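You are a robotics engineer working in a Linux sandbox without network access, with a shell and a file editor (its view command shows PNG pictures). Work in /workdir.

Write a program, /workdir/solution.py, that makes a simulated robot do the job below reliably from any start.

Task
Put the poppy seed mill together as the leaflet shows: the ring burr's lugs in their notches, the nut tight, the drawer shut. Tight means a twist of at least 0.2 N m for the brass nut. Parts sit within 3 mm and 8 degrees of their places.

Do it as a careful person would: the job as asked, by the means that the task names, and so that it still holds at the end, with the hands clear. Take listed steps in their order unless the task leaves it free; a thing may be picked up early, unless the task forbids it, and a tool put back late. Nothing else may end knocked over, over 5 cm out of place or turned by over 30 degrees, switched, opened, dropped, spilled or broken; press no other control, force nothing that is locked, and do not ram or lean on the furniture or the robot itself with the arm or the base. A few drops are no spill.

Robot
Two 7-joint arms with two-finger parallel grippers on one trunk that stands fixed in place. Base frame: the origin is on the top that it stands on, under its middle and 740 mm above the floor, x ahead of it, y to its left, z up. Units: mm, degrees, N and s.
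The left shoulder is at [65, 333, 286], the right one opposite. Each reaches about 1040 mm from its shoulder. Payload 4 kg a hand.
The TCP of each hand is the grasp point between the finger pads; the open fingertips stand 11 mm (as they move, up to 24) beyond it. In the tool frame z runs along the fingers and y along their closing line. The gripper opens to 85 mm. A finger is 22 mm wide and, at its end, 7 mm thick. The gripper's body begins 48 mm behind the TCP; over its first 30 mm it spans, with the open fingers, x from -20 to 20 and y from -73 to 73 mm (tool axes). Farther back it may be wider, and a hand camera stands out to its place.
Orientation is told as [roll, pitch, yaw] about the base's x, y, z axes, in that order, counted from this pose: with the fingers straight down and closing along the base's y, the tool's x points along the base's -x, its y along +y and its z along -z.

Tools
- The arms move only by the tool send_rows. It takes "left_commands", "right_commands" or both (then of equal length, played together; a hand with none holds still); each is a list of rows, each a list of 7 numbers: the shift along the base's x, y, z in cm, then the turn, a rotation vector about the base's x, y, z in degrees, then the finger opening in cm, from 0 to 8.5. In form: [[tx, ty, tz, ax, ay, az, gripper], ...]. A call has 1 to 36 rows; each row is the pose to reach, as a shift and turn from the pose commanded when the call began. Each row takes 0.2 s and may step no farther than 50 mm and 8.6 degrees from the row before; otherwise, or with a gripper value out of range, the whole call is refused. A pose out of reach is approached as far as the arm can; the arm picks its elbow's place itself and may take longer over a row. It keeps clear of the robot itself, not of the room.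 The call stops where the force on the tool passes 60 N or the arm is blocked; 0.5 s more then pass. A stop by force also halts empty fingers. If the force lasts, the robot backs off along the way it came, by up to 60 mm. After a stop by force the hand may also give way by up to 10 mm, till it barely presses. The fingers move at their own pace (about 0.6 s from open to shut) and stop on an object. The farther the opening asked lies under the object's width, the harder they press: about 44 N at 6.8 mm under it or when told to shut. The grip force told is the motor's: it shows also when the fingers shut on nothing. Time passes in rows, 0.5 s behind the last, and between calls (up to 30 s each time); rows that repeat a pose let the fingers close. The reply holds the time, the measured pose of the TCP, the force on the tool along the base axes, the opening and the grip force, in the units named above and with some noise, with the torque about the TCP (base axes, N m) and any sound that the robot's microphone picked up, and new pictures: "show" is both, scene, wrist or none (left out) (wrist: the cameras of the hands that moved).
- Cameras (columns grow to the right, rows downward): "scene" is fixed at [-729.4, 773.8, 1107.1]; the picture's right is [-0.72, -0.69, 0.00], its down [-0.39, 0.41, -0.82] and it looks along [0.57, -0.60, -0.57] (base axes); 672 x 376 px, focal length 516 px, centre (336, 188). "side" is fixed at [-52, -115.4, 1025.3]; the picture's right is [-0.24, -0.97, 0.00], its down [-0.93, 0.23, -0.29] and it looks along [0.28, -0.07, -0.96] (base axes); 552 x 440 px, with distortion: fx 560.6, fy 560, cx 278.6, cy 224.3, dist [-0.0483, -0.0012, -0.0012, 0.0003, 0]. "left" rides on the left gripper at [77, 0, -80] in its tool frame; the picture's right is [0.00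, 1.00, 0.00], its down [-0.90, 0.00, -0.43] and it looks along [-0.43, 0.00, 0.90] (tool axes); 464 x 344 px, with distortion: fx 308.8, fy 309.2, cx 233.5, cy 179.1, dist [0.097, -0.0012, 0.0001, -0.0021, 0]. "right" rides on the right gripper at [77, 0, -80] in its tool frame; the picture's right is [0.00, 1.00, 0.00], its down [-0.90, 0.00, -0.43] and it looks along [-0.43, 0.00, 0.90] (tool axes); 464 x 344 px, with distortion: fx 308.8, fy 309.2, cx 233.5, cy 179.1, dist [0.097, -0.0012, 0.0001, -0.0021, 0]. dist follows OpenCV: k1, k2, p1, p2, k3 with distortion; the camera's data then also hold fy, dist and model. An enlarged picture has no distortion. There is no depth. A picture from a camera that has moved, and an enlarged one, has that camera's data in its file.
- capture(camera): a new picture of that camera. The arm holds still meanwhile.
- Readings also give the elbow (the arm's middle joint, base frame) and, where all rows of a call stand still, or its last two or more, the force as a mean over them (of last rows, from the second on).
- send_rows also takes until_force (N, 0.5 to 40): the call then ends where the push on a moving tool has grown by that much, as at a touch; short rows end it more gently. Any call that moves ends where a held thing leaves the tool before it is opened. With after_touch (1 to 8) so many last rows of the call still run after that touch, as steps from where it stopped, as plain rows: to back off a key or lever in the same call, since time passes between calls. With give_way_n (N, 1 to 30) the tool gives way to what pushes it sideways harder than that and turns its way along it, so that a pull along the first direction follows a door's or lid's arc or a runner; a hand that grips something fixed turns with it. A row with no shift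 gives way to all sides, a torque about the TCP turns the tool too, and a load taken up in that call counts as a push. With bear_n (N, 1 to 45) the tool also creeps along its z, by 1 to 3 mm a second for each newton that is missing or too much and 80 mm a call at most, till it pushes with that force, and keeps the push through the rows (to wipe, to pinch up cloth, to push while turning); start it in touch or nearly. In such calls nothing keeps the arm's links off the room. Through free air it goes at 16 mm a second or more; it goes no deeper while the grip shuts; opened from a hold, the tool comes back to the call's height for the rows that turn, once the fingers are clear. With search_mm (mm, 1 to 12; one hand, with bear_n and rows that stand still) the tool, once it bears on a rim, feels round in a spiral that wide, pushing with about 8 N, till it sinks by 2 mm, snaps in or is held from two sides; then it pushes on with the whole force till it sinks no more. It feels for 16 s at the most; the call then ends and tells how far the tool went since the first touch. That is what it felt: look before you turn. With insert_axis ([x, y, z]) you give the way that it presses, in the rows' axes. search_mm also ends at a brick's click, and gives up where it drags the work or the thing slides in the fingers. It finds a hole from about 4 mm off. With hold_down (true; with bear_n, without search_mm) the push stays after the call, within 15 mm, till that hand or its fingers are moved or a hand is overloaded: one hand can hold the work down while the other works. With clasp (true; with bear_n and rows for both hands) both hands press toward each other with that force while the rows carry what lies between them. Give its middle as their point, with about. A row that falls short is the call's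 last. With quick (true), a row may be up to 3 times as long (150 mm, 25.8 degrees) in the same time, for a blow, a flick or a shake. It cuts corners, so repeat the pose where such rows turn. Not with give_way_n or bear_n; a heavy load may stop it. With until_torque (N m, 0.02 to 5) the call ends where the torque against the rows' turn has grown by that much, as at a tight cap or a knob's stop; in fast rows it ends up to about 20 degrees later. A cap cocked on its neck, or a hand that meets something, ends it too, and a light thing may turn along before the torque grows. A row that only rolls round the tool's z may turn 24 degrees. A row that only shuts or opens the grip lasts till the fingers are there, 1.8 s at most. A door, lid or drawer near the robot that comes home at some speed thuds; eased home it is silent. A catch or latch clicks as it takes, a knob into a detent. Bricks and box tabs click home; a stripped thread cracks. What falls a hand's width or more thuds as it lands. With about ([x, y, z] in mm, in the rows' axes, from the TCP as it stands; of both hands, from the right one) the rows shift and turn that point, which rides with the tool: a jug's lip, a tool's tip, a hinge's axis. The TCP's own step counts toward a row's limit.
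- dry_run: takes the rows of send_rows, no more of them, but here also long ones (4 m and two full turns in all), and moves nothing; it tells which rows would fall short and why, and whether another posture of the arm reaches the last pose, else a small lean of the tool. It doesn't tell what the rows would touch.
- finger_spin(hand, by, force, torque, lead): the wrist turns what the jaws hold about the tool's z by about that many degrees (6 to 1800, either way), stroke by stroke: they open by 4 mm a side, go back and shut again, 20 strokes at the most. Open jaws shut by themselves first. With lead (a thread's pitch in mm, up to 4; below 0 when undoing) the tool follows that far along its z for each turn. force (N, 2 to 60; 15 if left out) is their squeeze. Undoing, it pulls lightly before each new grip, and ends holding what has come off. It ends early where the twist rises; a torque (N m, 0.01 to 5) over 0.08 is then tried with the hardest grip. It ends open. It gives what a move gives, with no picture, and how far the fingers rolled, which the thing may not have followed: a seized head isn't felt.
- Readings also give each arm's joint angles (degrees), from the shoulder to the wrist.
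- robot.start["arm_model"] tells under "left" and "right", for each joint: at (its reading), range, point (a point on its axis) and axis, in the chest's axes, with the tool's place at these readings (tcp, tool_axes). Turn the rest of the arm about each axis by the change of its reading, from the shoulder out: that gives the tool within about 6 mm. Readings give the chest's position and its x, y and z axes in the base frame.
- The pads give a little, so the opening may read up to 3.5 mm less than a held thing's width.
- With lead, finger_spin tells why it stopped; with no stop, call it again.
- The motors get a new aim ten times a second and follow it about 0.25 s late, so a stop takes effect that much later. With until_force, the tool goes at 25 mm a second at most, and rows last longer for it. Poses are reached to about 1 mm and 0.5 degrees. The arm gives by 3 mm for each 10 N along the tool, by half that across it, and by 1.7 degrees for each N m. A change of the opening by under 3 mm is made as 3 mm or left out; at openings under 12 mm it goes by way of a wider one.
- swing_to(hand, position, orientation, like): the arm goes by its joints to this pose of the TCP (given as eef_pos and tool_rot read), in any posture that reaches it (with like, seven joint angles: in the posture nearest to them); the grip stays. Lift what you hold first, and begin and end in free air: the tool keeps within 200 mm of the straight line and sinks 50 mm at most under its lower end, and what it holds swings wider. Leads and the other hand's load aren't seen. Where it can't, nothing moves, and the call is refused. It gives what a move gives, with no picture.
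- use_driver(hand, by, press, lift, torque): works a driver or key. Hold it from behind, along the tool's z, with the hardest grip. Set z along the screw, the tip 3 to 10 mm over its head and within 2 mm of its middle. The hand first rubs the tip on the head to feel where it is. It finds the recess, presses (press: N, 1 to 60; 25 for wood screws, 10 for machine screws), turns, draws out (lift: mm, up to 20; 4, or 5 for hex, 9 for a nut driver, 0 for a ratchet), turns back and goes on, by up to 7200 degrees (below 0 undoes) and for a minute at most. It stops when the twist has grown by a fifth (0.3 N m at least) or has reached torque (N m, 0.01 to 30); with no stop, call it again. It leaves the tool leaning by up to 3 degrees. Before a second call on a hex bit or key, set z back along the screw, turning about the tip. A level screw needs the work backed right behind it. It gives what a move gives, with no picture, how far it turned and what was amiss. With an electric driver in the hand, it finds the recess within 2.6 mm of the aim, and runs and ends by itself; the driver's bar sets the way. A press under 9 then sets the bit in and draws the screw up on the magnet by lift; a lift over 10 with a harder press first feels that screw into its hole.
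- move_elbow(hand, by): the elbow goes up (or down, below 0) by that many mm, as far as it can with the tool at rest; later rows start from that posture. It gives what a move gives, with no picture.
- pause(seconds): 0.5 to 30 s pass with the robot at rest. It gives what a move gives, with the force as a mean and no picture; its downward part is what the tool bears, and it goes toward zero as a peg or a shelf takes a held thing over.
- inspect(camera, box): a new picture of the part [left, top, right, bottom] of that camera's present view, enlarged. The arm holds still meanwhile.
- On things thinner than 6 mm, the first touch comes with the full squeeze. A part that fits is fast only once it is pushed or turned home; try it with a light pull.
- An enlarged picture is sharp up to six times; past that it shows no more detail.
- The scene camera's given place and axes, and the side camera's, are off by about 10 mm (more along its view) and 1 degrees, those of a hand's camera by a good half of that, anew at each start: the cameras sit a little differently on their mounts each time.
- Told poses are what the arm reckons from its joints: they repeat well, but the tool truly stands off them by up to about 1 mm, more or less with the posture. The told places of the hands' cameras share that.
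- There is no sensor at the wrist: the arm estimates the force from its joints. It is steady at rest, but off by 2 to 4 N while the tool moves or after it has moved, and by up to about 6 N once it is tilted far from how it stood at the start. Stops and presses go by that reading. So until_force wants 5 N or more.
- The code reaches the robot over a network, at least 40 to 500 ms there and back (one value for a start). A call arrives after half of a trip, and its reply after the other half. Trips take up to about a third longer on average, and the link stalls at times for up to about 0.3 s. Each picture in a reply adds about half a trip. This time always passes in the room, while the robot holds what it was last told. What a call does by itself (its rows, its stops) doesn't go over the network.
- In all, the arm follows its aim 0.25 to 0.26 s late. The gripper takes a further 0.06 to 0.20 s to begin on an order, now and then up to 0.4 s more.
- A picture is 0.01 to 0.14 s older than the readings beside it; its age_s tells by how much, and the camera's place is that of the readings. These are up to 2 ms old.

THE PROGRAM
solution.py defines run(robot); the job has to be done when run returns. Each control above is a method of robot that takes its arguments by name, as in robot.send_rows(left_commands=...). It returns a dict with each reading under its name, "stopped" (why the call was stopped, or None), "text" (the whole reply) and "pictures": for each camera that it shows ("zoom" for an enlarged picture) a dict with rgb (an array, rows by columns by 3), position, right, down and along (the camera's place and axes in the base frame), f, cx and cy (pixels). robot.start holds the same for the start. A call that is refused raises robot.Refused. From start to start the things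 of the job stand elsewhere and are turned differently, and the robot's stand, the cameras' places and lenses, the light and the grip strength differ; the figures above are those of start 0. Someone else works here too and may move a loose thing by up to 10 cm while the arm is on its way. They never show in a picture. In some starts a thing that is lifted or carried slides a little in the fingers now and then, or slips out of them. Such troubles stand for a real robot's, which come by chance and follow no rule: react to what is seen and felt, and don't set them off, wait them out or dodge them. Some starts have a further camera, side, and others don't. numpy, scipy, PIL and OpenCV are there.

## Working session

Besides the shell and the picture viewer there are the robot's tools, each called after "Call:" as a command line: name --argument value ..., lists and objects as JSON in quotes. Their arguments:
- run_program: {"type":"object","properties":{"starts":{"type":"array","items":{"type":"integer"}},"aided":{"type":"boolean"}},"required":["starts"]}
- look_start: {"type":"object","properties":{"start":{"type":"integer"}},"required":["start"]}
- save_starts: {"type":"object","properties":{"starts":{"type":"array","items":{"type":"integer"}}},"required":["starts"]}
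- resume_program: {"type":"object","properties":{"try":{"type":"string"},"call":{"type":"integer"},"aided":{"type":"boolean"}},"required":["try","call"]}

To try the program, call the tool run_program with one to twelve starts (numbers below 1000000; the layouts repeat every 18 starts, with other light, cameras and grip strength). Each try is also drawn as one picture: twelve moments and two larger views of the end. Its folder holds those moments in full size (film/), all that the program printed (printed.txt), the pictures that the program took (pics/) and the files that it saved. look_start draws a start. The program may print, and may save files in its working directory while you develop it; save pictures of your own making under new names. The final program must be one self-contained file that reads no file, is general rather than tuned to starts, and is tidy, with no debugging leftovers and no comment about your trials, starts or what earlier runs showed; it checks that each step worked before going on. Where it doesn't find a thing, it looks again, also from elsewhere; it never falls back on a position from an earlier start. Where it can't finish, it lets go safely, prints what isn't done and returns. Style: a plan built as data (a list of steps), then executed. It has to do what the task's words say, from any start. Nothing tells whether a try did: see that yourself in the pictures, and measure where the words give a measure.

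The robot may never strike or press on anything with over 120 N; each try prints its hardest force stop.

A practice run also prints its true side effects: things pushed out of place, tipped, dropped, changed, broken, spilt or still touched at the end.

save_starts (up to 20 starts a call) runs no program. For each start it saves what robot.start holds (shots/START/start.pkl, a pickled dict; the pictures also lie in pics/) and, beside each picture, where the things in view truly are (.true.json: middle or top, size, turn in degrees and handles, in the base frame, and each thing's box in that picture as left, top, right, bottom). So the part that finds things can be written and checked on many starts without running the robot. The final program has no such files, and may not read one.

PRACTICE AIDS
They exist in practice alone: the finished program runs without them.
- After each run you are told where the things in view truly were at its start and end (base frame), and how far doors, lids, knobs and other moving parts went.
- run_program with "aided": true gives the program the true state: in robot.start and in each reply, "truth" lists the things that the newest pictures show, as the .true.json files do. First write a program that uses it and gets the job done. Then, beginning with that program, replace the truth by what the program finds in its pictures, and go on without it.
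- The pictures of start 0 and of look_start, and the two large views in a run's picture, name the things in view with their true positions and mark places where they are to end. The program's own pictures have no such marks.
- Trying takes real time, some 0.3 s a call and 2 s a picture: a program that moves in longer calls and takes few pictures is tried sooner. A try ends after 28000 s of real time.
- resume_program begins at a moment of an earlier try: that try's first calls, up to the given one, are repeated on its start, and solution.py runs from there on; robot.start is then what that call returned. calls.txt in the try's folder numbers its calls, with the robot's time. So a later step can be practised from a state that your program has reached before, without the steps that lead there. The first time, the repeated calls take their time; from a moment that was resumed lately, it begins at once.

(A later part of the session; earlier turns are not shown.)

```bash
cd /workdir && ls && wc -l src/*.py && cat b.sh build.sh
```

```text
b.sh
base0.py
base1.py
build.sh
core.py
dev.py
dev_util.py
e1.py
e2.py
e3.py
ev.py
fit2.py
fitdev.py
fits.py
geo.py
kin.py
lg.sh
m1.py
m10.py
m11.py
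m2.py
m3.py
m4.py
m5.py
m6.py
m7.py
m8.py
m9.py
mont.py
o1.txt
o2.txt
offline.py
p1.py
p2.py
p3.py
p4.py
p5.py
pics
runs
shots
show.py
solution.py
src
src_028
src_030
start0
sub.py
t1.py
t10.py
t11.py
t12.py
t13.py
t2.py
t3.py
t4.py
t5.py
t6.py
t7.py
t8.py
t9.py
trace.py
v
x1.py
x2.py
  152 src/a_geometry.py
  157 src/b_shapes.py
  393 src/c_vision.py
  163 src/d_arm.py
   81 src/e_world.py
  217 src/f_planner.py
  205 src/g_job.py
  310 src/h_work.py
   69 src/i_plan.py
 1747 total
#!/bin/bash
# build dev.py (offline) and a traced solution.py; optional args: run-folder step-index for resuming
cd /workdir; ./build.sh dev_util.py && cp solution.py dev.py && ./build.sh dev_util.py trace.py $EXTRA
if [ -n "$1" ]; then echo "RESUME = ('$1', $2)" >> solution.py; python3 -c "
import pickle,dev; print('resume call', pickle.load(open('runs/$1/state%02d.pkl'%$2,'rb'))['call'])"; fi
python3 -c "import solution"
#!/bin/bash
# usage: build.sh [devtail.py]   -> core.py (for offline import) and solution.py
cd /workdir; cat src/*.py > core.py; cp core.py solution.py; for f in "$@"; do cat $f >> solution.py; done
```

```bash
cd /workdir && cat src/a_geometry.py src/b_shapes.py
```

```text
"""Put the poppy seed mill together as its leaflet shows.

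The hand cameras survey the table and are calibrated on the bare mill. PLAN (at the end of the
file) lists the leaflet's steps. For each part a planner picks an arm and a grasp that are clear of
everything, the part is measured on the table and again in the fingers, it is fitted with guarded
moves, and its seat is checked in a picture. Units are mm, degrees and N; poses are 4 x 4 matrices.
"""
from contextlib import suppress
from dataclasses import dataclass, field, replace
from functools import cached_property
from itertools import chain
from typing import Callable

import cv2
import numpy as np
from scipy.spatial import ConvexHull
from scipy.spatial.transform import Rotation


class Setback(Exception):
    """A step did not work out; it may be tried again."""


class DeadEnd(Setback):
    """A step did not work out, and trying again would not help."""


# ---------------------------------------------------------------------------------- geometry

UP = np.array([0.0, 0.0, 1.0])


def frame(position=(0, 0, 0), rotation=np.eye(3)):
    pose = np.eye(4)
    pose[:3, :3], pose[:3, 3] = rotation, position
    return pose


def shift(x=0.0, y=0.0, z=0.0):
    return frame((x, y, z))


def turn(axis, degrees):
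    return frame(rotation=Rotation.from_euler(axis, degrees, degrees=True).as_matrix())


def nudge(vector):
    """The pose given by a shift and a rotation vector."""
    return frame(vector[:3], Rotation.from_rotvec(vector[3:], degrees=True).as_matrix())


def moved(pose, offset):
    """The pose, or poses, shifted along the base axes."""
    result = np.array(pose)
    result[..., :3, 3] += offset
    return result


def carry(pose, points):
    """Points (..., n, 3) taken from the frame of a pose (..., 4, 4) to its parent frame."""
    return points @ np.swapaxes(pose[..., :3, :3], -1, -2) + pose[..., None, :3, 3]


def invert(pose):
    return np.linalg.inv(pose)


def heading(pose):
    return np.degrees(np.arctan2(pose[1, 0] - pose[0, 1], pose[0, 0] + pose[1, 1]))


def lean(pose):
    return np.degrees(np.arccos(np.clip(pose[2, 2], -1, 1)))


def unit(vectors):
    return vectors / np.maximum(np.linalg.norm(vectors, axis=-1, keepdims=True), 1e-9)


FINGERS_DOWN = turn("y", 180)


class Solid:
    """A convex solid bounded by planes, or a convex (r, z) outline swept about an upright axis."""

    def __init__(self, normals, offsets, axis_x=None):
        self.normals, self.offsets, self.axis_x = np.array(normals), np.array(offsets), axis_x

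    def distance(self, points):
        if self.axis_x is not None:
            radius = np.hypot(points[..., 0] - self.axis_x, points[..., 1])
            points = np.stack([radius, points[..., 2]], -1)
        gaps = points @ self.normals.T - self.offsets
        return np.linalg.norm(np.maximum(gaps, 0), axis=-1) + np.minimum(gaps.max(-1), 0)


def box(x, y, z):
    low, high = np.sort([x, y, z], axis=1).T
    return Solid(np.vstack([np.eye(3), -np.eye(3)]), np.r_[high, -low])


def lathe(outline, axis_x=0.0):
    """The outline's (r, z) corners run anticlockwise."""
    corners = np.array(outline, float)
    normals = unit((np.roll(corners, -1, 0) - corners)[:, ::-1] * [1, -1])
    return Solid(normals, (normals * corners).sum(1), axis_x)


def tube(inner, outer, bottom, top, axis_x=0.0):
    return lathe([(inner, bottom), (outer, bottom), (outer, top), (inner, top)], axis_x)


def rod(radius, bottom, top, axis_x=0.0):
    return tube(-radius, radius, bottom, top, axis_x)


def distance_to(bodies, points):
    """Signed distance from points to the nearest of the bodies, each a (pose, solids) pair."""
    nearest = np.full(points.shape[:-1], np.inf)
    for pose, solids in bodies:
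        local = (points - pose[:3, 3]) @ pose[:3, :3]
        for solid in solids:
            nearest = np.minimum(nearest, solid.distance(local))
    return nearest


def circle(radius, z, count=40, x=0.0, y=0.0):
    """Edge samples: rows of a point and its tangent."""
    angle = (np.arange(count) + 0.5) * 2 * np.pi / count
    cos, sin, zero = np.cos(angle), np.sin(angle), np.zeros(count)
    return np.c_[x + radius * cos, y + radius * sin, zero + z, -sin, cos, zero]


def lines(corners, count=8, closed=False):
    """Edge samples along a chain of corners, keeping off the corners themselves."""
    corners = np.array(corners, float)
    ends = np.roll(corners, -1, 0) if closed else corners[1:]
    share = np.linspace(0.15, 0.85, count)[:, None]
    return np.vstack([np.c_[a + share * (b - a), np.tile(unit(b - a), (count, 1))]
                      for a, b in zip(corners, ends)])


def rectangle(x, y, z, count=8):
    return lines([(x[0], y[0], z), (x[1], y[0], z), (x[1], y[1], z), (x[0], y[1], z)], count, True)


def mirrored(edges, axis):
    """The edge samples together with their mirror image in x (0) or y (1)."""
    flip = np.ones(6)
    flip[[axis, axis + 3]] = -1
    return np.vstack([edges, edges * flip])


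# ------------------------------------------------------------------------ the mill and its parts

@dataclass(eq=False)
class Shape:
    """A thing in its own frame: z up from its underside."""
    name: str
    size: float                     # radius about `middle` that takes in all of it
    middle: tuple
    solids: list
    face: np.ndarray                # edge samples of one level face, by which it is searched for
    edges: np.ndarray               # its other edge samples
    colours: list                   # (colour, edge samples on a patch that shows it)
    flanks: list = field(default_factory=list)   # round sides: (r, z) below, (r, z) above, axis x
    period: float = 0.0             # the turn about z that leaves it alike; 0 if it is round
    face_period: float = 0.0        # the same for its face alone
    rests: list = field(default_factory=list)    # the poses in which it can lie on its side
    cores: list = field(default_factory=list)    # (colour, samples that show it from any side)

    def outline(self, eye):
        """All edge samples, with the flanks as they show from the eye."""
        samples = [self.face, self.edges]
        for below, above, x in self.flanks:
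            reach = np.hypot(eye[0] - x, eye[1])
            radius = below[0] + (above[0] - below[0]) * (eye[2] - below[1]) / (above[1] - below[1])
            if reach > 0.15 * abs(eye[2] - above[1]) + abs(radius):
                for side in (-1, 1):
                    angle = np.arctan2(eye[1], eye[0] - x) + side * np.arccos(radius / reach)
                    samples.append(lines([(x + r * np.cos(angle), r * np.sin(angle), z)
                                          for r, z in (below, above)], 6))
        return np.vstack(samples)

    def lying(self, rest):
        """A stand-in whose face is what shows from above when it lies in a rest pose."""
        edges = self.outline(carry(invert(rest), 1e4 * UP[None])[0])
        points, tangents = carry(rest, edges[:, :3]), edges[:, 3:] @ rest[:3, :3].T
        above = points[:, None] + np.geomspace(0.8, 110, 50)[:, None] * UP
        shown = (distance_to([(rest, self.solids)], above).min(1) > -0.5) & (np.abs(tangents[:, 2]) < 0.9)
        return replace(self, face=np.c_[points, unit(tangents * [1, 1, 0])][shown],
                       middle=(0, 0, 0), face_period=360)

    @property
    def spins(self):
        """The turns about its z that leave it alike."""
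        return np.array([turn("z", yaw) for yaw in np.arange(0, 360, self.period or 15)])

    def centre(self, pose):
        return carry(pose, np.array([self.middle]))[0]

    def turned_like(self, pose, model):
        """The pose that looks the same as this one and is turned most like the model."""
        yaw = heading(invert(pose) @ model)
        return pose @ turn("z", self.period * round(yaw / self.period) if self.period else yaw)


def notched(edges):
    return edges[np.abs(edges[:, 0]) > 6]


def polygon(apothem, z, sides):
    angle = (np.arange(sides) + 0.5) * 2 * np.pi / sides
    radius = apothem / np.cos(np.pi / sides)
    return lines(np.c_[radius * np.cos(angle), radius * np.sin(angle), np.full(sides, z)], 3, True)


# The mill's x runs from its drawer opening to its back; the notches and bolts lie along its y.
DECK, HOUSING_TOP, SHOULDER, HEX_TOP, SHAFT_TIP = 58.0, 80.0, 128.0, 139.0, 154.0
CRANK_TOP, THREAD_START = 140.0, 146.0
SILL, OPENING_X, LEDGE_X = 8.0, -50.0, -54.0

MILL = Shape(
    "mill", 100, (0, 0, 70),
    solids=[box((OPENING_X, 54), (-54, 54), (0, DECK)), box((LEDGE_X, 60), (-60, 60), (0, SILL)),
            box((-12, 12), (-82, 82), (0, 5)), tube(29, 38, DECK, HOUSING_TOP),
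            rod(6, DECK, SHOULDER), rod(4.6, SHOULDER, HEX_TOP), rod(3, HEX_TOP, SHAFT_TIP)],
    face=notched(np.vstack([circle(38, HOUSING_TOP, 56), circle(29.1, HOUSING_TOP, 48)])),
    edges=np.vstack(
        [rectangle((-50.1, 53.8), (-53.9, 53.9), DECK - 1.2, 10), circle(6, SHOULDER - 0.2, 16),
         circle(2, SHAFT_TIP, 8), circle(37.9, DECK + 0.4),
         mirrored(lines([(-12, 59, 2.3), (-12, 82, 2.3), (12, 82, 2.3), (12, 59, 2.3)], 6), 1),
         mirrored(mirrored(lines([(4.3, 29, HOUSING_TOP), (4.3, 38, HOUSING_TOP)], 3), 0), 1)]
        + [circle(3.5, DECK + 0.5, 10, 16.5 * np.cos(a), 16.5 * np.sin(a))
           for a in np.radians(np.arange(0, 360, 60))]),
    colours=[("green", notched(circle(33.5, HOUSING_TOP))),
             ("wood", rectangle((-45, 45), (-45, 45), DECK))],
    flanks=[((6, 90), (6, SHOULDER), 0), ((3, HEX_TOP + 1), (3, SHAFT_TIP - 1), 0)], period=180)

WASHER = Shape(
    "thrust washer", 13, (0, 0, 4), solids=[tube(6.4, 11.5, 0, 8)],
    face=np.vstack([circle(11.4, 7.8), circle(6.5, 7.8, 28)]), edges=circle(11.5, 0.5, 24),
    colours=[("white", circle(9, 8)), ("table", circle(17, 0))])

CONE = Shape(
    "cone burr", 24, (0, 0, 13),
    solids=[tube(6.4, 19.2, 0, 9), lathe([(6.4, 9), (19.2, 9), (11, 26), (6.4, 26)])],
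    face=np.vstack([circle(10.8, 26), circle(6.6, 26, 32)]), edges=circle(19.2, 0.8, 24),
    colours=[("steel", circle(8.7, 26)), ("dim", circle(15.5, 16)), ("dark", circle(4, 26, 12))])

RING = Shape(
    "ring burr", 37, (0, 0, 17),
    solids=[tube(21.4, 28.5, 0, 34), box((28, 35.4), (-3.2, 3.2), (13.5, 20.5)),
            box((-35.4, -28), (-3.2, 3.2), (13.5, 20.5))],
    face=np.vstack([circle(28.3, 33.5, 48), circle(21.5, 33.5, 48)]),
    edges=np.vstack([circle(28.5, 0.5, 24), mirrored(np.vstack([
        lines([(29, -3.2, 20.2), (35.3, -3.2, 20.2), (35.3, 3.2, 20.2), (29, 3.2, 20.2)], 5),
        lines([(35.3, -3.2, 20), (35.3, -3.2, 13), (35.3, 3.2, 13), (35.3, 3.2, 20)], 3)]), 0)]),
    colours=[("steel", circle(24.8, 34))], flanks=[((28.5, 1), (28.5, 33), 0)], period=180)

FUNNEL = Shape(
    "brass funnel", 52, (0, 0, 20),
    solids=[tube(29, 33.2, 0, 13), tube(21.6, 33, 10, 12.8),
            lathe([(29.2, 12.8), (32.5, 12.8), (47, 40), (44.5, 40)])],
    face=np.vstack([circle(47, 40, 56), circle(44.5, 40, 56)]),
    edges=np.vstack([circle(29.2, 12.8), circle(21.6, 11.8), circle(33.2, 0.4)]),
    colours=[("brass", circle(38, 28.5)), ("brass", circle(45.7, 40))],
    flanks=[((33.2, 0), (33.2, 13), 0), ((32.5, 12.8), (47, 40), 0)],
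    rests=[shift(-19, 0, 31.4) @ turn("y", 71)], cores=[("brass", circle(27, 12, 16))])

CRANK_ARM = 75.0
HANDLE = [(5.5, 11), (10.9, 20), (11.4, 32), (9, 37), (4.5, 41)]     # the outline of its wooden knob
CRANK = Shape(
    "crank", 53, (37, 0, 18),
    solids=[tube(4.2, 11, 0, 12), box((10, CRANK_ARM + 6), (-6, 6), (2.5, 9.5)),
            lathe([(-5, 11), *HANDLE, (-5, 41)], CRANK_ARM)],
    face=np.vstack([circle(11.1, 12, 32)[2:-2], mirrored(lines([(9, 5.9, 9.3), (64, 5.9, 9.3)], 20), 1)]),
    edges=np.vstack([polygon(4.1, 12, 6), circle(11.1, 0.3, 20),
                     mirrored(lines([(9, 5.9, 2.7), (64, 5.9, 2.7)], 10), 1)]),
    colours=[("green", lines([(10, 0, 9.5), (58, 0, 9.5)])), ("steel", circle(8, 12, 16)),
             ("wood", circle(4, 40.5, 8, CRANK_ARM))],
    flanks=[((11.1, 0), (11.1, 12), 0), *[(*pair, CRANK_ARM) for pair in zip(HANDLE, HANDLE[1:])]],
    period=360, face_period=360,
    rests=[shift(-37, 18 * side, 11) @ turn("y", 2.6) @ turn("x", 81 * side) for side in (-1, 1)],
    cores=[("green", lines([(14, 0, 6), (62, 0, 6)])), ("wood", circle(4, 27, 8, CRANK_ARM))])

NUT = Shape(
    "brass nut", 16, (0, 0, 7), solids=[tube(3.2, 13, 0, 14)],
    face=np.vstack([circle(12.3, 14), circle(3.7, 14, 24)]), edges=circle(13.2, 4, 24),
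    colours=[("brass", circle(9.5, 14)), ("brass", circle(6, 14, 16))])

# The drawer's x runs from the back of its front plate to its rear wall; its knob is at -x.
DRAWER_LENGTH, KNOB_END, KNOB_Z = 88.0, -28.0, 19.5
DRAWER = Shape(
    "seed drawer", 70, (30, 0, 18),
    solids=[box((-8, 0), (-36, 36), (0, 37)), box((0, 88), (-29, 29), (0, 4)),
            box((0, 88), (25, 29), (0, 35)), box((0, 88), (-29, -25), (0, 35)),
            box((84, 88), (-29, 29), (0, 35)), box((KNOB_END, -19), (-7.5, 7.5), (12, 27))],
    face=np.vstack([lines([(0, -29, 34.9), (88.1, -29, 34.9), (88.1, 29, 34.9), (0, 29, 34.9)], 14),
                    lines([(0, -25.1, 34.9), (84.2, -25.1, 34.9), (84.2, 25.1, 34.9), (0, 25.1, 34.9)], 12),
                    lines([(-7.9, -40, 36.6), (-7.9, 40, 36.6)], 14),
                    lines([(0, -40, 36.6), (0, 40, 36.6)], 14)]),
    edges=mirrored(np.vstack([
        lines([(0, 29, 0.6), (88, 29, 0.6), (88, 29, 35)], 6),
        lines([(-7.9, 35.8, 0.6), (-7.9, 35.8, 36.6), (0, 35.8, 36.6), (0, 35.8, 0.6)], 4),
        lines([(-7.9, 0, 0.6), (-7.9, 35.8, 0.6)], 4), lines([(88, 0, 0.6), (88, 29, 0.6)], 4)]), 1),
    colours=[("brass", circle(2.5, 28, 8, -23.5)),
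             ("wood", rectangle((-4, 86), (-27, 27), 35))], period=360, face_period=360)
```

```bash
cd /workdir && cat src/c_vision.py
```

```text
# ------------------------------------------------------------------------------------ vision

LEAST_SWING, LEAST_SLIDE = 2.0, 1.8   # smaller moves in the fingers are within the error of one view
TIPPED = 20.0                       # a part that leans by more lies on its side


def sample(image, pixels):
    """Bilinear samples of an image at pixels (..., 2)."""
    flat = pixels.reshape(len(pixels), -1, 2).astype(np.float32)
    values = cv2.remap(image, flat, None, cv2.INTER_LINEAR, borderMode=cv2.BORDER_REPLICATE)
    return values.reshape(*pixels.shape[:-1], -1)


def edge_field(tones):
    """Edge directions as doubled angles, of length 1 on a clear edge and near 0 in the grain."""
    dx, dy = cv2.Scharr(tones, -1, 1, 0) / 32, cv2.Scharr(tones, -1, 0, 1) / 32
    xx, yy, xy = (dx * dx).sum(2), (dy * dy).sum(2), (dx * dy).sum(2)
    energy = xx + yy
    grain = 5 * np.median(energy[energy > 0]) + 2e-5 if energy.any() else 1.0
    return np.dstack([xx - yy, 2 * xy]) / (energy + grain)[..., None]


def doubled(normals):
    return np.stack([normals[..., 0] ** 2 - normals[..., 1] ** 2,
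                     2 * normals[..., 0] * normals[..., 1]], -1)


@dataclass
class Camera:
    """A hand camera: where it is told to sit on the tool, and how far it truly sits off that."""
    on_tool: np.ndarray
    error: np.ndarray = field(default_factory=lambda: np.zeros(6))
    calibrated: bool = False


def picture_pose(picture):
    axes = np.array([picture["right"], picture["down"], picture["along"]]).T
    return frame(picture["position"], Rotation.from_matrix(axes).as_matrix())


def stitched(tiles):
    """One picture made of overlapping enlargements from one place, evened out in exposure."""
    focal = tiles[0]["f"]
    spans = [(np.array([[0, 0], t["rgb"].shape[1::-1]]) - [t["cx"], t["cy"]]) * focal / t["f"]
             for t in tiles]
    low, high = np.min(spans, (0, 1)), np.max(spans, (0, 1))
    size = tuple(np.floor(high - low).astype(int))
    whole, filled = np.zeros((*size[::-1], 3), np.float32), np.zeros(size[::-1], bool)
    for tile, span in zip(tiles, spans):
        scale = focal / tile["f"]
        warp = np.c_[scale * np.eye(2), span[0] - low + (scale - 1) / 2]
        piece = cv2.warpAffine(tile["rgb"].astype(np.float32), warp, size,
                               borderMode=cv2.BORDER_REPLICATE)
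        covers = cv2.warpAffine(np.ones(tile["rgb"].shape[:2], np.float32), warp, size) > 0.99
        shared = covers & filled
        if shared.any():
            piece *= np.median((whole[shared] + 1) / (piece[shared] + 1), axis=0)
        whole[~filled] = piece[~filled]
        filled |= covers
    return {**tiles[0], "rgb": whole, "f": focal, "cx": -low[0], "cy": -low[1]}


class View:
    """An undistorted picture from a hand camera; `fingers` are the bodies that block it."""

    def __init__(self, picture, camera, fingers=()):
        self.rgb = np.asarray(picture["rgb"], np.float32)
        self.focal, self.centre = picture["f"], np.array([picture["cx"], picture["cy"]]) - 0.5
        self.told, self.camera, self.fingers = picture_pose(picture), camera, list(fingers)

    @property
    def pose(self):
        return self.told @ nudge(self.camera.error)

    @cached_property
    def logs(self):
        return np.log(cv2.GaussianBlur(self.rgb, (0, 0), 0.8) + 12)

    @cached_property
    def tones(self):
        """Brightness and three channels of colour, all free of the exposure."""
        light = self.logs.mean(2, keepdims=True)
        return np.dstack([light, 1.5 * (self.logs - light)])

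    @cached_property
    def hues(self):
        """Redness, yellowness and brightness, with the colour cast of the greys taken out."""
        hues = np.dstack([-np.diff(self.logs, axis=2), self.tones[..., 0]])
        pale = hues[::4, ::4].reshape(-1, 3)
        pale = pale[(np.abs(pale[:, :2]).max(1) < 0.16) & (pale[:, 2] >= np.median(pale[:, 2]))]
        if len(pale) > 200:
            hues[..., :2] -= np.median(pale[:, :2], axis=0)
        return hues

    @cached_property
    def field(self):
        return edge_field(self.tones)

    def project(self, points, pose=None):
        pose = self.pose if pose is None else pose
        local = (points - pose[:3, 3]) @ pose[:3, :3]
        return local[..., :2] / np.maximum(local[..., 2:], 1) * self.focal + self.centre

    def scale(self, point):
        """Pixels per mm at a point."""
        return self.focal / np.linalg.norm(point - self.pose[:3, 3])

    def frames(self, pixels):
        return ((pixels > 2) & (pixels < np.array(self.rgb.shape[1::-1]) - 3)).all(-1)

    def sees(self, points, bodies=()):
        """Which points lie in the picture, hidden neither by the bodies nor by the fingers."""
        rays = self.pose[:3, 3] - points
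        near = points[:, None] + unit(rays)[:, None] * np.geomspace(0.8, 110, 50)[:, None]
        far = self.pose[:3, 3] - unit(rays)[:, None] * np.arange(70, 150, 4.0)[:, None]
        beyond = np.arange(70, 150, 4.0) > np.linalg.norm(rays, axis=1)[:, None]
        return (self.frames(self.project(points)) & (distance_to(bodies, near).min(1) > -0.5)
                & ((distance_to(self.fingers, far) > 1.0) | beyond).all(1))

    def from_above(self, image, z, corner, size, step):
        """The image laid on the level z; pixel (i, j) lies at x, y = corner + step * (i, j)."""
        pose = self.pose
        lens = np.array([[self.focal, 0, self.centre[0]], [0, self.focal, self.centre[1]], [0, 0, 1]])
        plane = np.c_[[step, 0, 0], [0, step, 0], np.r_[corner, z] - pose[:3, 3]]
        warp = lens @ pose[:3, :3].T @ plane
        flags = cv2.INTER_LINEAR | cv2.WARP_INVERSE_MAP
        covered = cv2.warpPerspective(np.ones(image.shape[:2], np.uint8), warp, size,
                                      flags=cv2.WARP_INVERSE_MAP)
        return cv2.warpPerspective(image, warp, size, flags=flags, borderMode=cv2.BORDER_REPLICATE), covered

    def footprint(self, z):
        """The lowest and highest x, y that the picture shows on the level z."""
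        pose, (height, width) = self.pose, self.rgb.shape[:2]
        corners = (np.array([[0, 0], [width, 0], [0, height], [width, height]]) - self.centre) / self.focal
        rays = unit(np.c_[corners, np.ones(4)] @ pose[:3, :3].T)
        points = pose[:2, 3] + rays[:, :2] * (pose[2, 3] - z) / np.maximum(-rays[:, 2:], 0.35)
        return points.min(0), points.max(0)


def visible_edges(view, shape, pose, others=()):
    edges = shape.outline(carry(invert(pose), view.pose[None, :3, 3])[0])
    return edges[view.sees(carry(pose, edges[:, :3]), [(pose, shape.solids), *others])]


def edges_in_picture(view, edges, pose):
    """Pixels and unit normals of edge samples, for one pose or for many."""
    pixels = view.project(carry(pose, edges[:, :3]))
    along = view.project(carry(pose, edges[:, :3] + 0.1 * edges[:, 3:])) - pixels
    return pixels, unit(along[..., ::-1] * [1, -1])


def agreement(view, edges, poses, slack=0.3):
    """How well the picture shows the edges at each pose: 1 for all of them, 0 by chance."""
    if len(edges) < 12:
        return np.zeros(len(poses))
    pixels, normals = edges_in_picture(view, edges, poses)
    reach = max(0.5, slack * view.scale(poses[0, :3, 3]))
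    found = [(sample(view.field, pixels + side * reach * normals) * doubled(normals)).sum(-1)
             for side in (-1, 0, 1)]
    return np.max(found, 0).mean(1)


def match_edges(view, edges, pose, reach):
    """Look for each edge sample within reach (mm); gives the samples, pixels and normals found."""
    pixels, normals = edges_in_picture(view, edges, pose)
    span = max(2, round(reach * view.scale(pose[:3, 3])))
    across = np.arange(-span - 1, span + 1.1, 0.5)
    strip = (pixels[:, None, None] + normals[:, None, None] * across[:, None, None]
             + (normals[:, ::-1] * [1, -1])[:, None, None] * np.arange(-2, 3)[:, None])
    profile = sample(view.tones, strip).mean(2)
    slope = np.linalg.norm(profile[:, 2:] - profile[:, :-2], axis=2)
    before, peak, after, across = slope[:, :-2], slope[:, 1:-1], slope[:, 2:], across[2:-2]
    merit = ((peak > before) & (peak >= after)) * np.sqrt(peak) * np.exp(-0.8 * (across / span) ** 2)
    rows, best = np.arange(len(edges)), merit.argmax(1)
    before, peak, after = before[rows, best], peak[rows, best], after[rows, best]
    offset = across[best] + 0.25 * np.clip((before - after) / np.minimum(before - 2 * peak + after, -1e-6), -2, 2)
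    good = (peak > 0.02) & (merit[rows, best] > 0)
    return edges[good], (pixels + offset[:, None] * normals)[good], normals[good]


def misfit(view, matches, pose, eye=None):
    """Distances in mm from the matched samples to their edges in the picture."""
    edges, pixels, normals = matches
    return ((view.project(carry(pose, edges[:, :3]), eye) - pixels) * normals).sum(1) / view.scale(pose[:3, 3])


def solve(residuals, start, spread, tolerance):
    """Robust least squares; each unknown is expected within its spread of zero (0 fixes it)."""
    values, spread = np.array(start, float), np.asarray(spread, float)
    free = np.flatnonzero(spread)
    prior = (0.5 / spread[free]) ** 2
    for _ in range(3):
        errors = residuals(values)
        slopes = np.array([residuals(values + 1e-3 * step) - errors
                           for step in np.eye(len(values))[free]]) / 1e-3
        weighted = slopes / (1 + (errors / tolerance) ** 2)
        values[free] -= np.linalg.solve(weighted @ slopes.T + np.diag(prior),
                                        weighted @ errors + prior * values[free])
    return values


def refine(view, shape, pose, spread, reaches=(2.5, 1.5, 0.8, 0.5), about=None, others=(), start=None):
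    """Fit a pose to the picture's edges by a nudge in the frame `about`; gives it and its score."""
    about = pose if about is None else about
    rest, values = invert(about) @ pose, np.zeros(6) if start is None else start

    def nudged(vector):
        return about @ nudge(vector) @ rest

    for index, reach in enumerate(reaches):
        if index % 2 == 0:
            edges = visible_edges(view, shape, nudged(values), others)
        if len(edges) < 12:
            return pose, 0.0
        matches = match_edges(view, edges, nudged(values), reach)
        values = solve(lambda v: misfit(view, matches, nudged(v)), values, spread, reach / 4)
    return nudged(values), agreement(view, edges, nudged(values)[None])[0]


def refine_best(view, shape, poses, spread, about, others, doubts=0.0):
    """Refine the one of many neighbouring poses that best agrees with the picture."""
    scores = agreement(view, visible_edges(view, shape, poses[len(poses) // 2], others), poses, 0.6)
    return refine(view, shape, poses[(scores - doubts).argmax()], spread, (1.5, 1.0, 0.7, 0.5), about, others)


def has_colour(colour, red, yellow, light):
    """Test hues; light is the brightness relative to the table round about."""
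    grey = (np.abs(red) < 0.13) & (yellow > -0.26) & (yellow < 0.15)
    return {"green": (red < -0.1) & (yellow > -0.08),
            "wood": (red > 0.09) & (yellow > 0.08) & (yellow < 2.2 * red + 0.1),
            "brass": (yellow > 0.22) & (red > -0.05) & (yellow > 1.5 * red),
            "steel": grey, "white": grey & (light > 0.03), "table": grey & (light > -0.33),
            "dim": grey & (light < -0.12), "dark": light < -0.45}[colour]


def colour_match(view, shape, pose, others=()):
    """The least share of a colour patch that shows its colour."""
    around = view.project(carry(pose, circle(shape.size + 9, 0, 32, *shape.middle[:2])[:, :3]))
    table = np.percentile(sample(view.hues, around)[:, 2], 60)
    shares = []
    for colour, patch in shape.colours:
        points = carry(pose, patch[:, :3])
        points = points[view.sees(points + 0.3 * UP, [(pose, shape.solids), *others])]
        if len(points) >= 3:
            red, yellow, light = sample(view.hues, view.project(points)).T
            shares.append(has_colour(colour, red, yellow, light - table).mean())
    return min(shares, default=0.0)


def face_candidates(view, shape, z, count):
    """Scores and upright poses on the level z at which the shape's face best matches the picture."""
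    level, step = z + np.median(shape.face[:, 2]), np.clip(shape.size / 40, 0.6, 1.2)
    low, high = view.footprint(level)
    half = int((np.abs(shape.face[:, :2] - shape.middle[:2]).max() * 1.45) / step) + 2
    size = tuple(((high - low) / step).astype(int) + 1)
    blur = max(0.3, 0.5 * step * view.scale(np.r_[(low + high) / 2, level]))
    tones, covered = view.from_above(cv2.GaussianBlur(view.tones, (0, 0), blur), level, low, size, step)
    directions = cv2.GaussianBlur(edge_field(tones * covered[..., None]), (0, 0), 0.8)
    directions *= cv2.erode(covered, np.ones((5, 5)))[..., None]
    directions = cv2.copyMakeBorder(directions, *[half] * 4, cv2.BORDER_CONSTANT)

    def template(yaw):
        rotation, image = turn("z", yaw)[:2, :2], np.zeros((2 * half + 1, 2 * half + 1, 2), np.float32)
        spots = np.round((shape.face[:, :2] - shape.middle[:2]) @ rotation.T / step).astype(int) + half
        np.add.at(image, (spots[:, 1], spots[:, 0]), -doubled(shape.face[:, 3:5] @ rotation.T))
        return image / len(spots)

    poses = []
    for yaws in np.arange(0, 360, 4).reshape(3, -1) if shape.face_period else [[0]]:
        scores = np.array([cv2.matchTemplate(directions, template(yaw), cv2.TM_CCORR) for yaw in yaws])
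        best = scores.max(0)
        for _ in range(count):
            _, score, _, (i, j) = cv2.minMaxLoc(best)
            if score < 0.2:
                break
            cv2.circle(best, (i, j), int(0.5 * shape.size / step), -1, -1)
            poses.append((score, shift(*(low + step * np.array([i, j])), z)
                          @ turn("z", yaws[scores[:, j, i].argmax()]) @ shift(-shape.middle[0])))
    return poses


def best_heading(view, shape, pose, others=()):
    """The pose turned so that the details off its face match best."""
    poses = np.array([pose @ turn("z", yaw) for yaw in np.arange(0, shape.period, 1.5)])
    pixels, normals = edges_in_picture(view, shape.edges, poses)
    found = (sample(view.field, pixels) * doubled(normals)).sum(-1)
    for first in range(0, len(poses), 6):
        some = poses[min(first + 3, len(poses) - 1)]
        found[first:first + 6] *= view.sees(carry(some, shape.edges[:, :3]), [(some, shape.solids), *others])
    return poses[found.sum(1).argmax()]


def detect(view, shape, others=(), count=6):
    """Where the shape stands on the table: (pose, score), or None if the view does not show it."""
    spread = [20, 20, 0.1 if view.camera.calibrated else 15, 0, 0, 10 if shape.period else 0]
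    face, found = replace(shape, edges=shape.edges[:0], flanks=[]), []
    levels = [0] if view.camera.calibrated else range(-30, 31, 6)
    candidates = [item for z in levels for item in face_candidates(view, shape, z, count)
                  if colour_match(view, shape, item[1], others) > 0.3]
    for _, pose in sorted(candidates, key=lambda item: -item[0])[:count]:
        pose, _ = refine(view, face, pose, [*spread[:5], 10 if shape.face_period else 0], others=others)
        if shape.period and not shape.face_period:
            pose = best_heading(view, shape, pose, others)
        pose, score = refine(view, shape, pose, spread, (1.8, 1.2, 0.8, 0.5), others=others)
        shown = view.sees(carry(pose, shape.face[:, :3]), others).mean()
        colour = colour_match(view, shape, pose, others)
        if score > 0.45 and colour > 0.55 and shown > 0.4:
            found.append((pose, score * colour * (0.5 + 0.5 * shown)))
    return max(found, key=lambda item: item[1], default=None)


def follow_push(view, shape, pose, pivot, others, reach=4.0):
    """The pose and score of a part that may have been shifted level, or turned about a point."""
    about, steps = frame(pivot), np.arange(-reach, reach + 0.1)
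    yaws = np.arange(-15, 15.1) if shape.period or lean(pose) > TIPPED else [0]
    turned = np.array([about @ turn("z", yaw) @ invert(about) @ pose for yaw in yaws])
    poses = np.concatenate([moved(turned, (x, y, 0)) for x in steps for y in steps])
    return refine_best(view, shape, poses, [2, 2, 0.2, 0, 0, 2 * (len(yaws) > 1)], about, others)


def detect_tipped(view, shape, others):
    """Where the shape lies on its side: (pose, score), or None if the view does not show it."""
    def colour(pose):
        return min(has_colour(name, *sample(view.hues, view.project(carry(pose, core[:, :3]))).T).mean()
                   for name, core in shape.cores)

    found = []
    for rest in shape.rests:
        for _, spot in face_candidates(view, shape.lying(rest), 0, 4):
            if colour(spot @ rest) > 0.3:
                pose, score = follow_push(view, shape, spot @ rest, spot[:3, 3], others, 8)
                if score > 0.45 and colour(pose) > 0.55:
                    found.append((pose, score * colour(pose)))
    return max(found, key=lambda item: item[1], default=None)


def follow_slide(view, shape, pose, pads, others):
    """The pose and score of a held part, which may have swung or sunk between the pads."""
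    spread = np.array([1, 1, 0, 0.3, 0, 0.5])
    still = refine(view, shape, pose, spread, (2.0, 1.2, 0.8, 0.5), pads, others)
    sinks, swings = np.arange(-1, 12.1), np.arange(-24, 24.1, 1.5)
    swung = np.array([pads @ turn("y", swing) @ invert(pads) @ pose for swing in swings])
    slid = refine_best(view, shape, np.concatenate([moved(swung, -sink * UP) for sink in sinks]),
                       spread + [0, 0, 0, 0, 1, 0], pads, others,
                       np.add.outer(np.abs(sinks) / 150, np.abs(swings) / 200).ravel())
    change = invert(pads) @ slid[0] @ invert(pose) @ pads
    clear = lean(change) > LEAST_SWING or np.linalg.norm(change[:3, 3]) > LEAST_SLIDE
    return slid if clear and slid[1] > still[1] + 0.08 else still


def find_along(view, shape, poses, others):
    """The pose and score of a part that is at one of the poses, or near it."""
    def score(pose):
        return agreement(view, visible_edges(view, shape, pose, others), pose[None], 0.7)[0]

    pose = max(poses, key=score)
    if shape.period and not shape.face_period:
        pose = best_heading(view, shape, pose, others)
    pose, fit = refine(view, shape, pose, [1, 1, 1.5, 1.5, 3, 3 if shape.period else 0], others=others)
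    return pose, fit * colour_match(view, replace(shape, colours=shape.colours[:1]), pose, others)


def leaflet_foot(views, mill):
    """The foot of the leaflet's easel in the mill's frame: the nearest long edge behind the mill."""
    edge = lines([(0, -150, 2), (0, 150, 2)], 60)
    for distance in np.arange(68, 140, 1.0):
        poses = np.array([mill @ shift(distance) @ turn("z", yaw) for yaw in np.arange(-8, 8.1, 0.5)])
        for view in views:
            shown = edge[view.sees(carry(mill @ shift(distance), edge[:, :3]), [(mill, MILL.solids)])]
            scores = agreement(view, shown, poses)
            if len(shown) > 30 and scores.max() > 0.65:
                return invert(mill) @ poses[scores.argmax()]
    return None


def calibrate(sightings, mill, doubt):
    """Find a camera's mounting error and the mill's pose from (view, pose seen in it) pairs."""
    camera, mill = sightings[0][0].camera, moved(mill, -mill[2, 3] * UP)
    values, spread = np.r_[camera.error, np.zeros(6)], [6, 6, 12, 0.7, 0.7, 0.7, doubt, doubt, 0, 0, 0, 5]

    def residuals(vector):
        return np.concatenate([misfit(view, found, mill @ nudge(vector[6:]), view.told @ nudge(vector[:6]))
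                               for (view, _), found in zip(sightings, matches)])

    for reach in (2.0, 1.5, 1.0, 0.6):
        matches = [match_edges(view, visible_edges(view, MILL, pose), pose, min(reach, 1.2))
                   for view, pose in sightings]
        values = solve(residuals, values, spread, 2 * reach if reach == 2 else reach / 4)
        camera.error = values[:6]
        sightings = [(view, mill @ nudge(values[6:])) for view, _ in sightings]
    return sightings[0][1], np.median(np.abs(residuals(values)))
```

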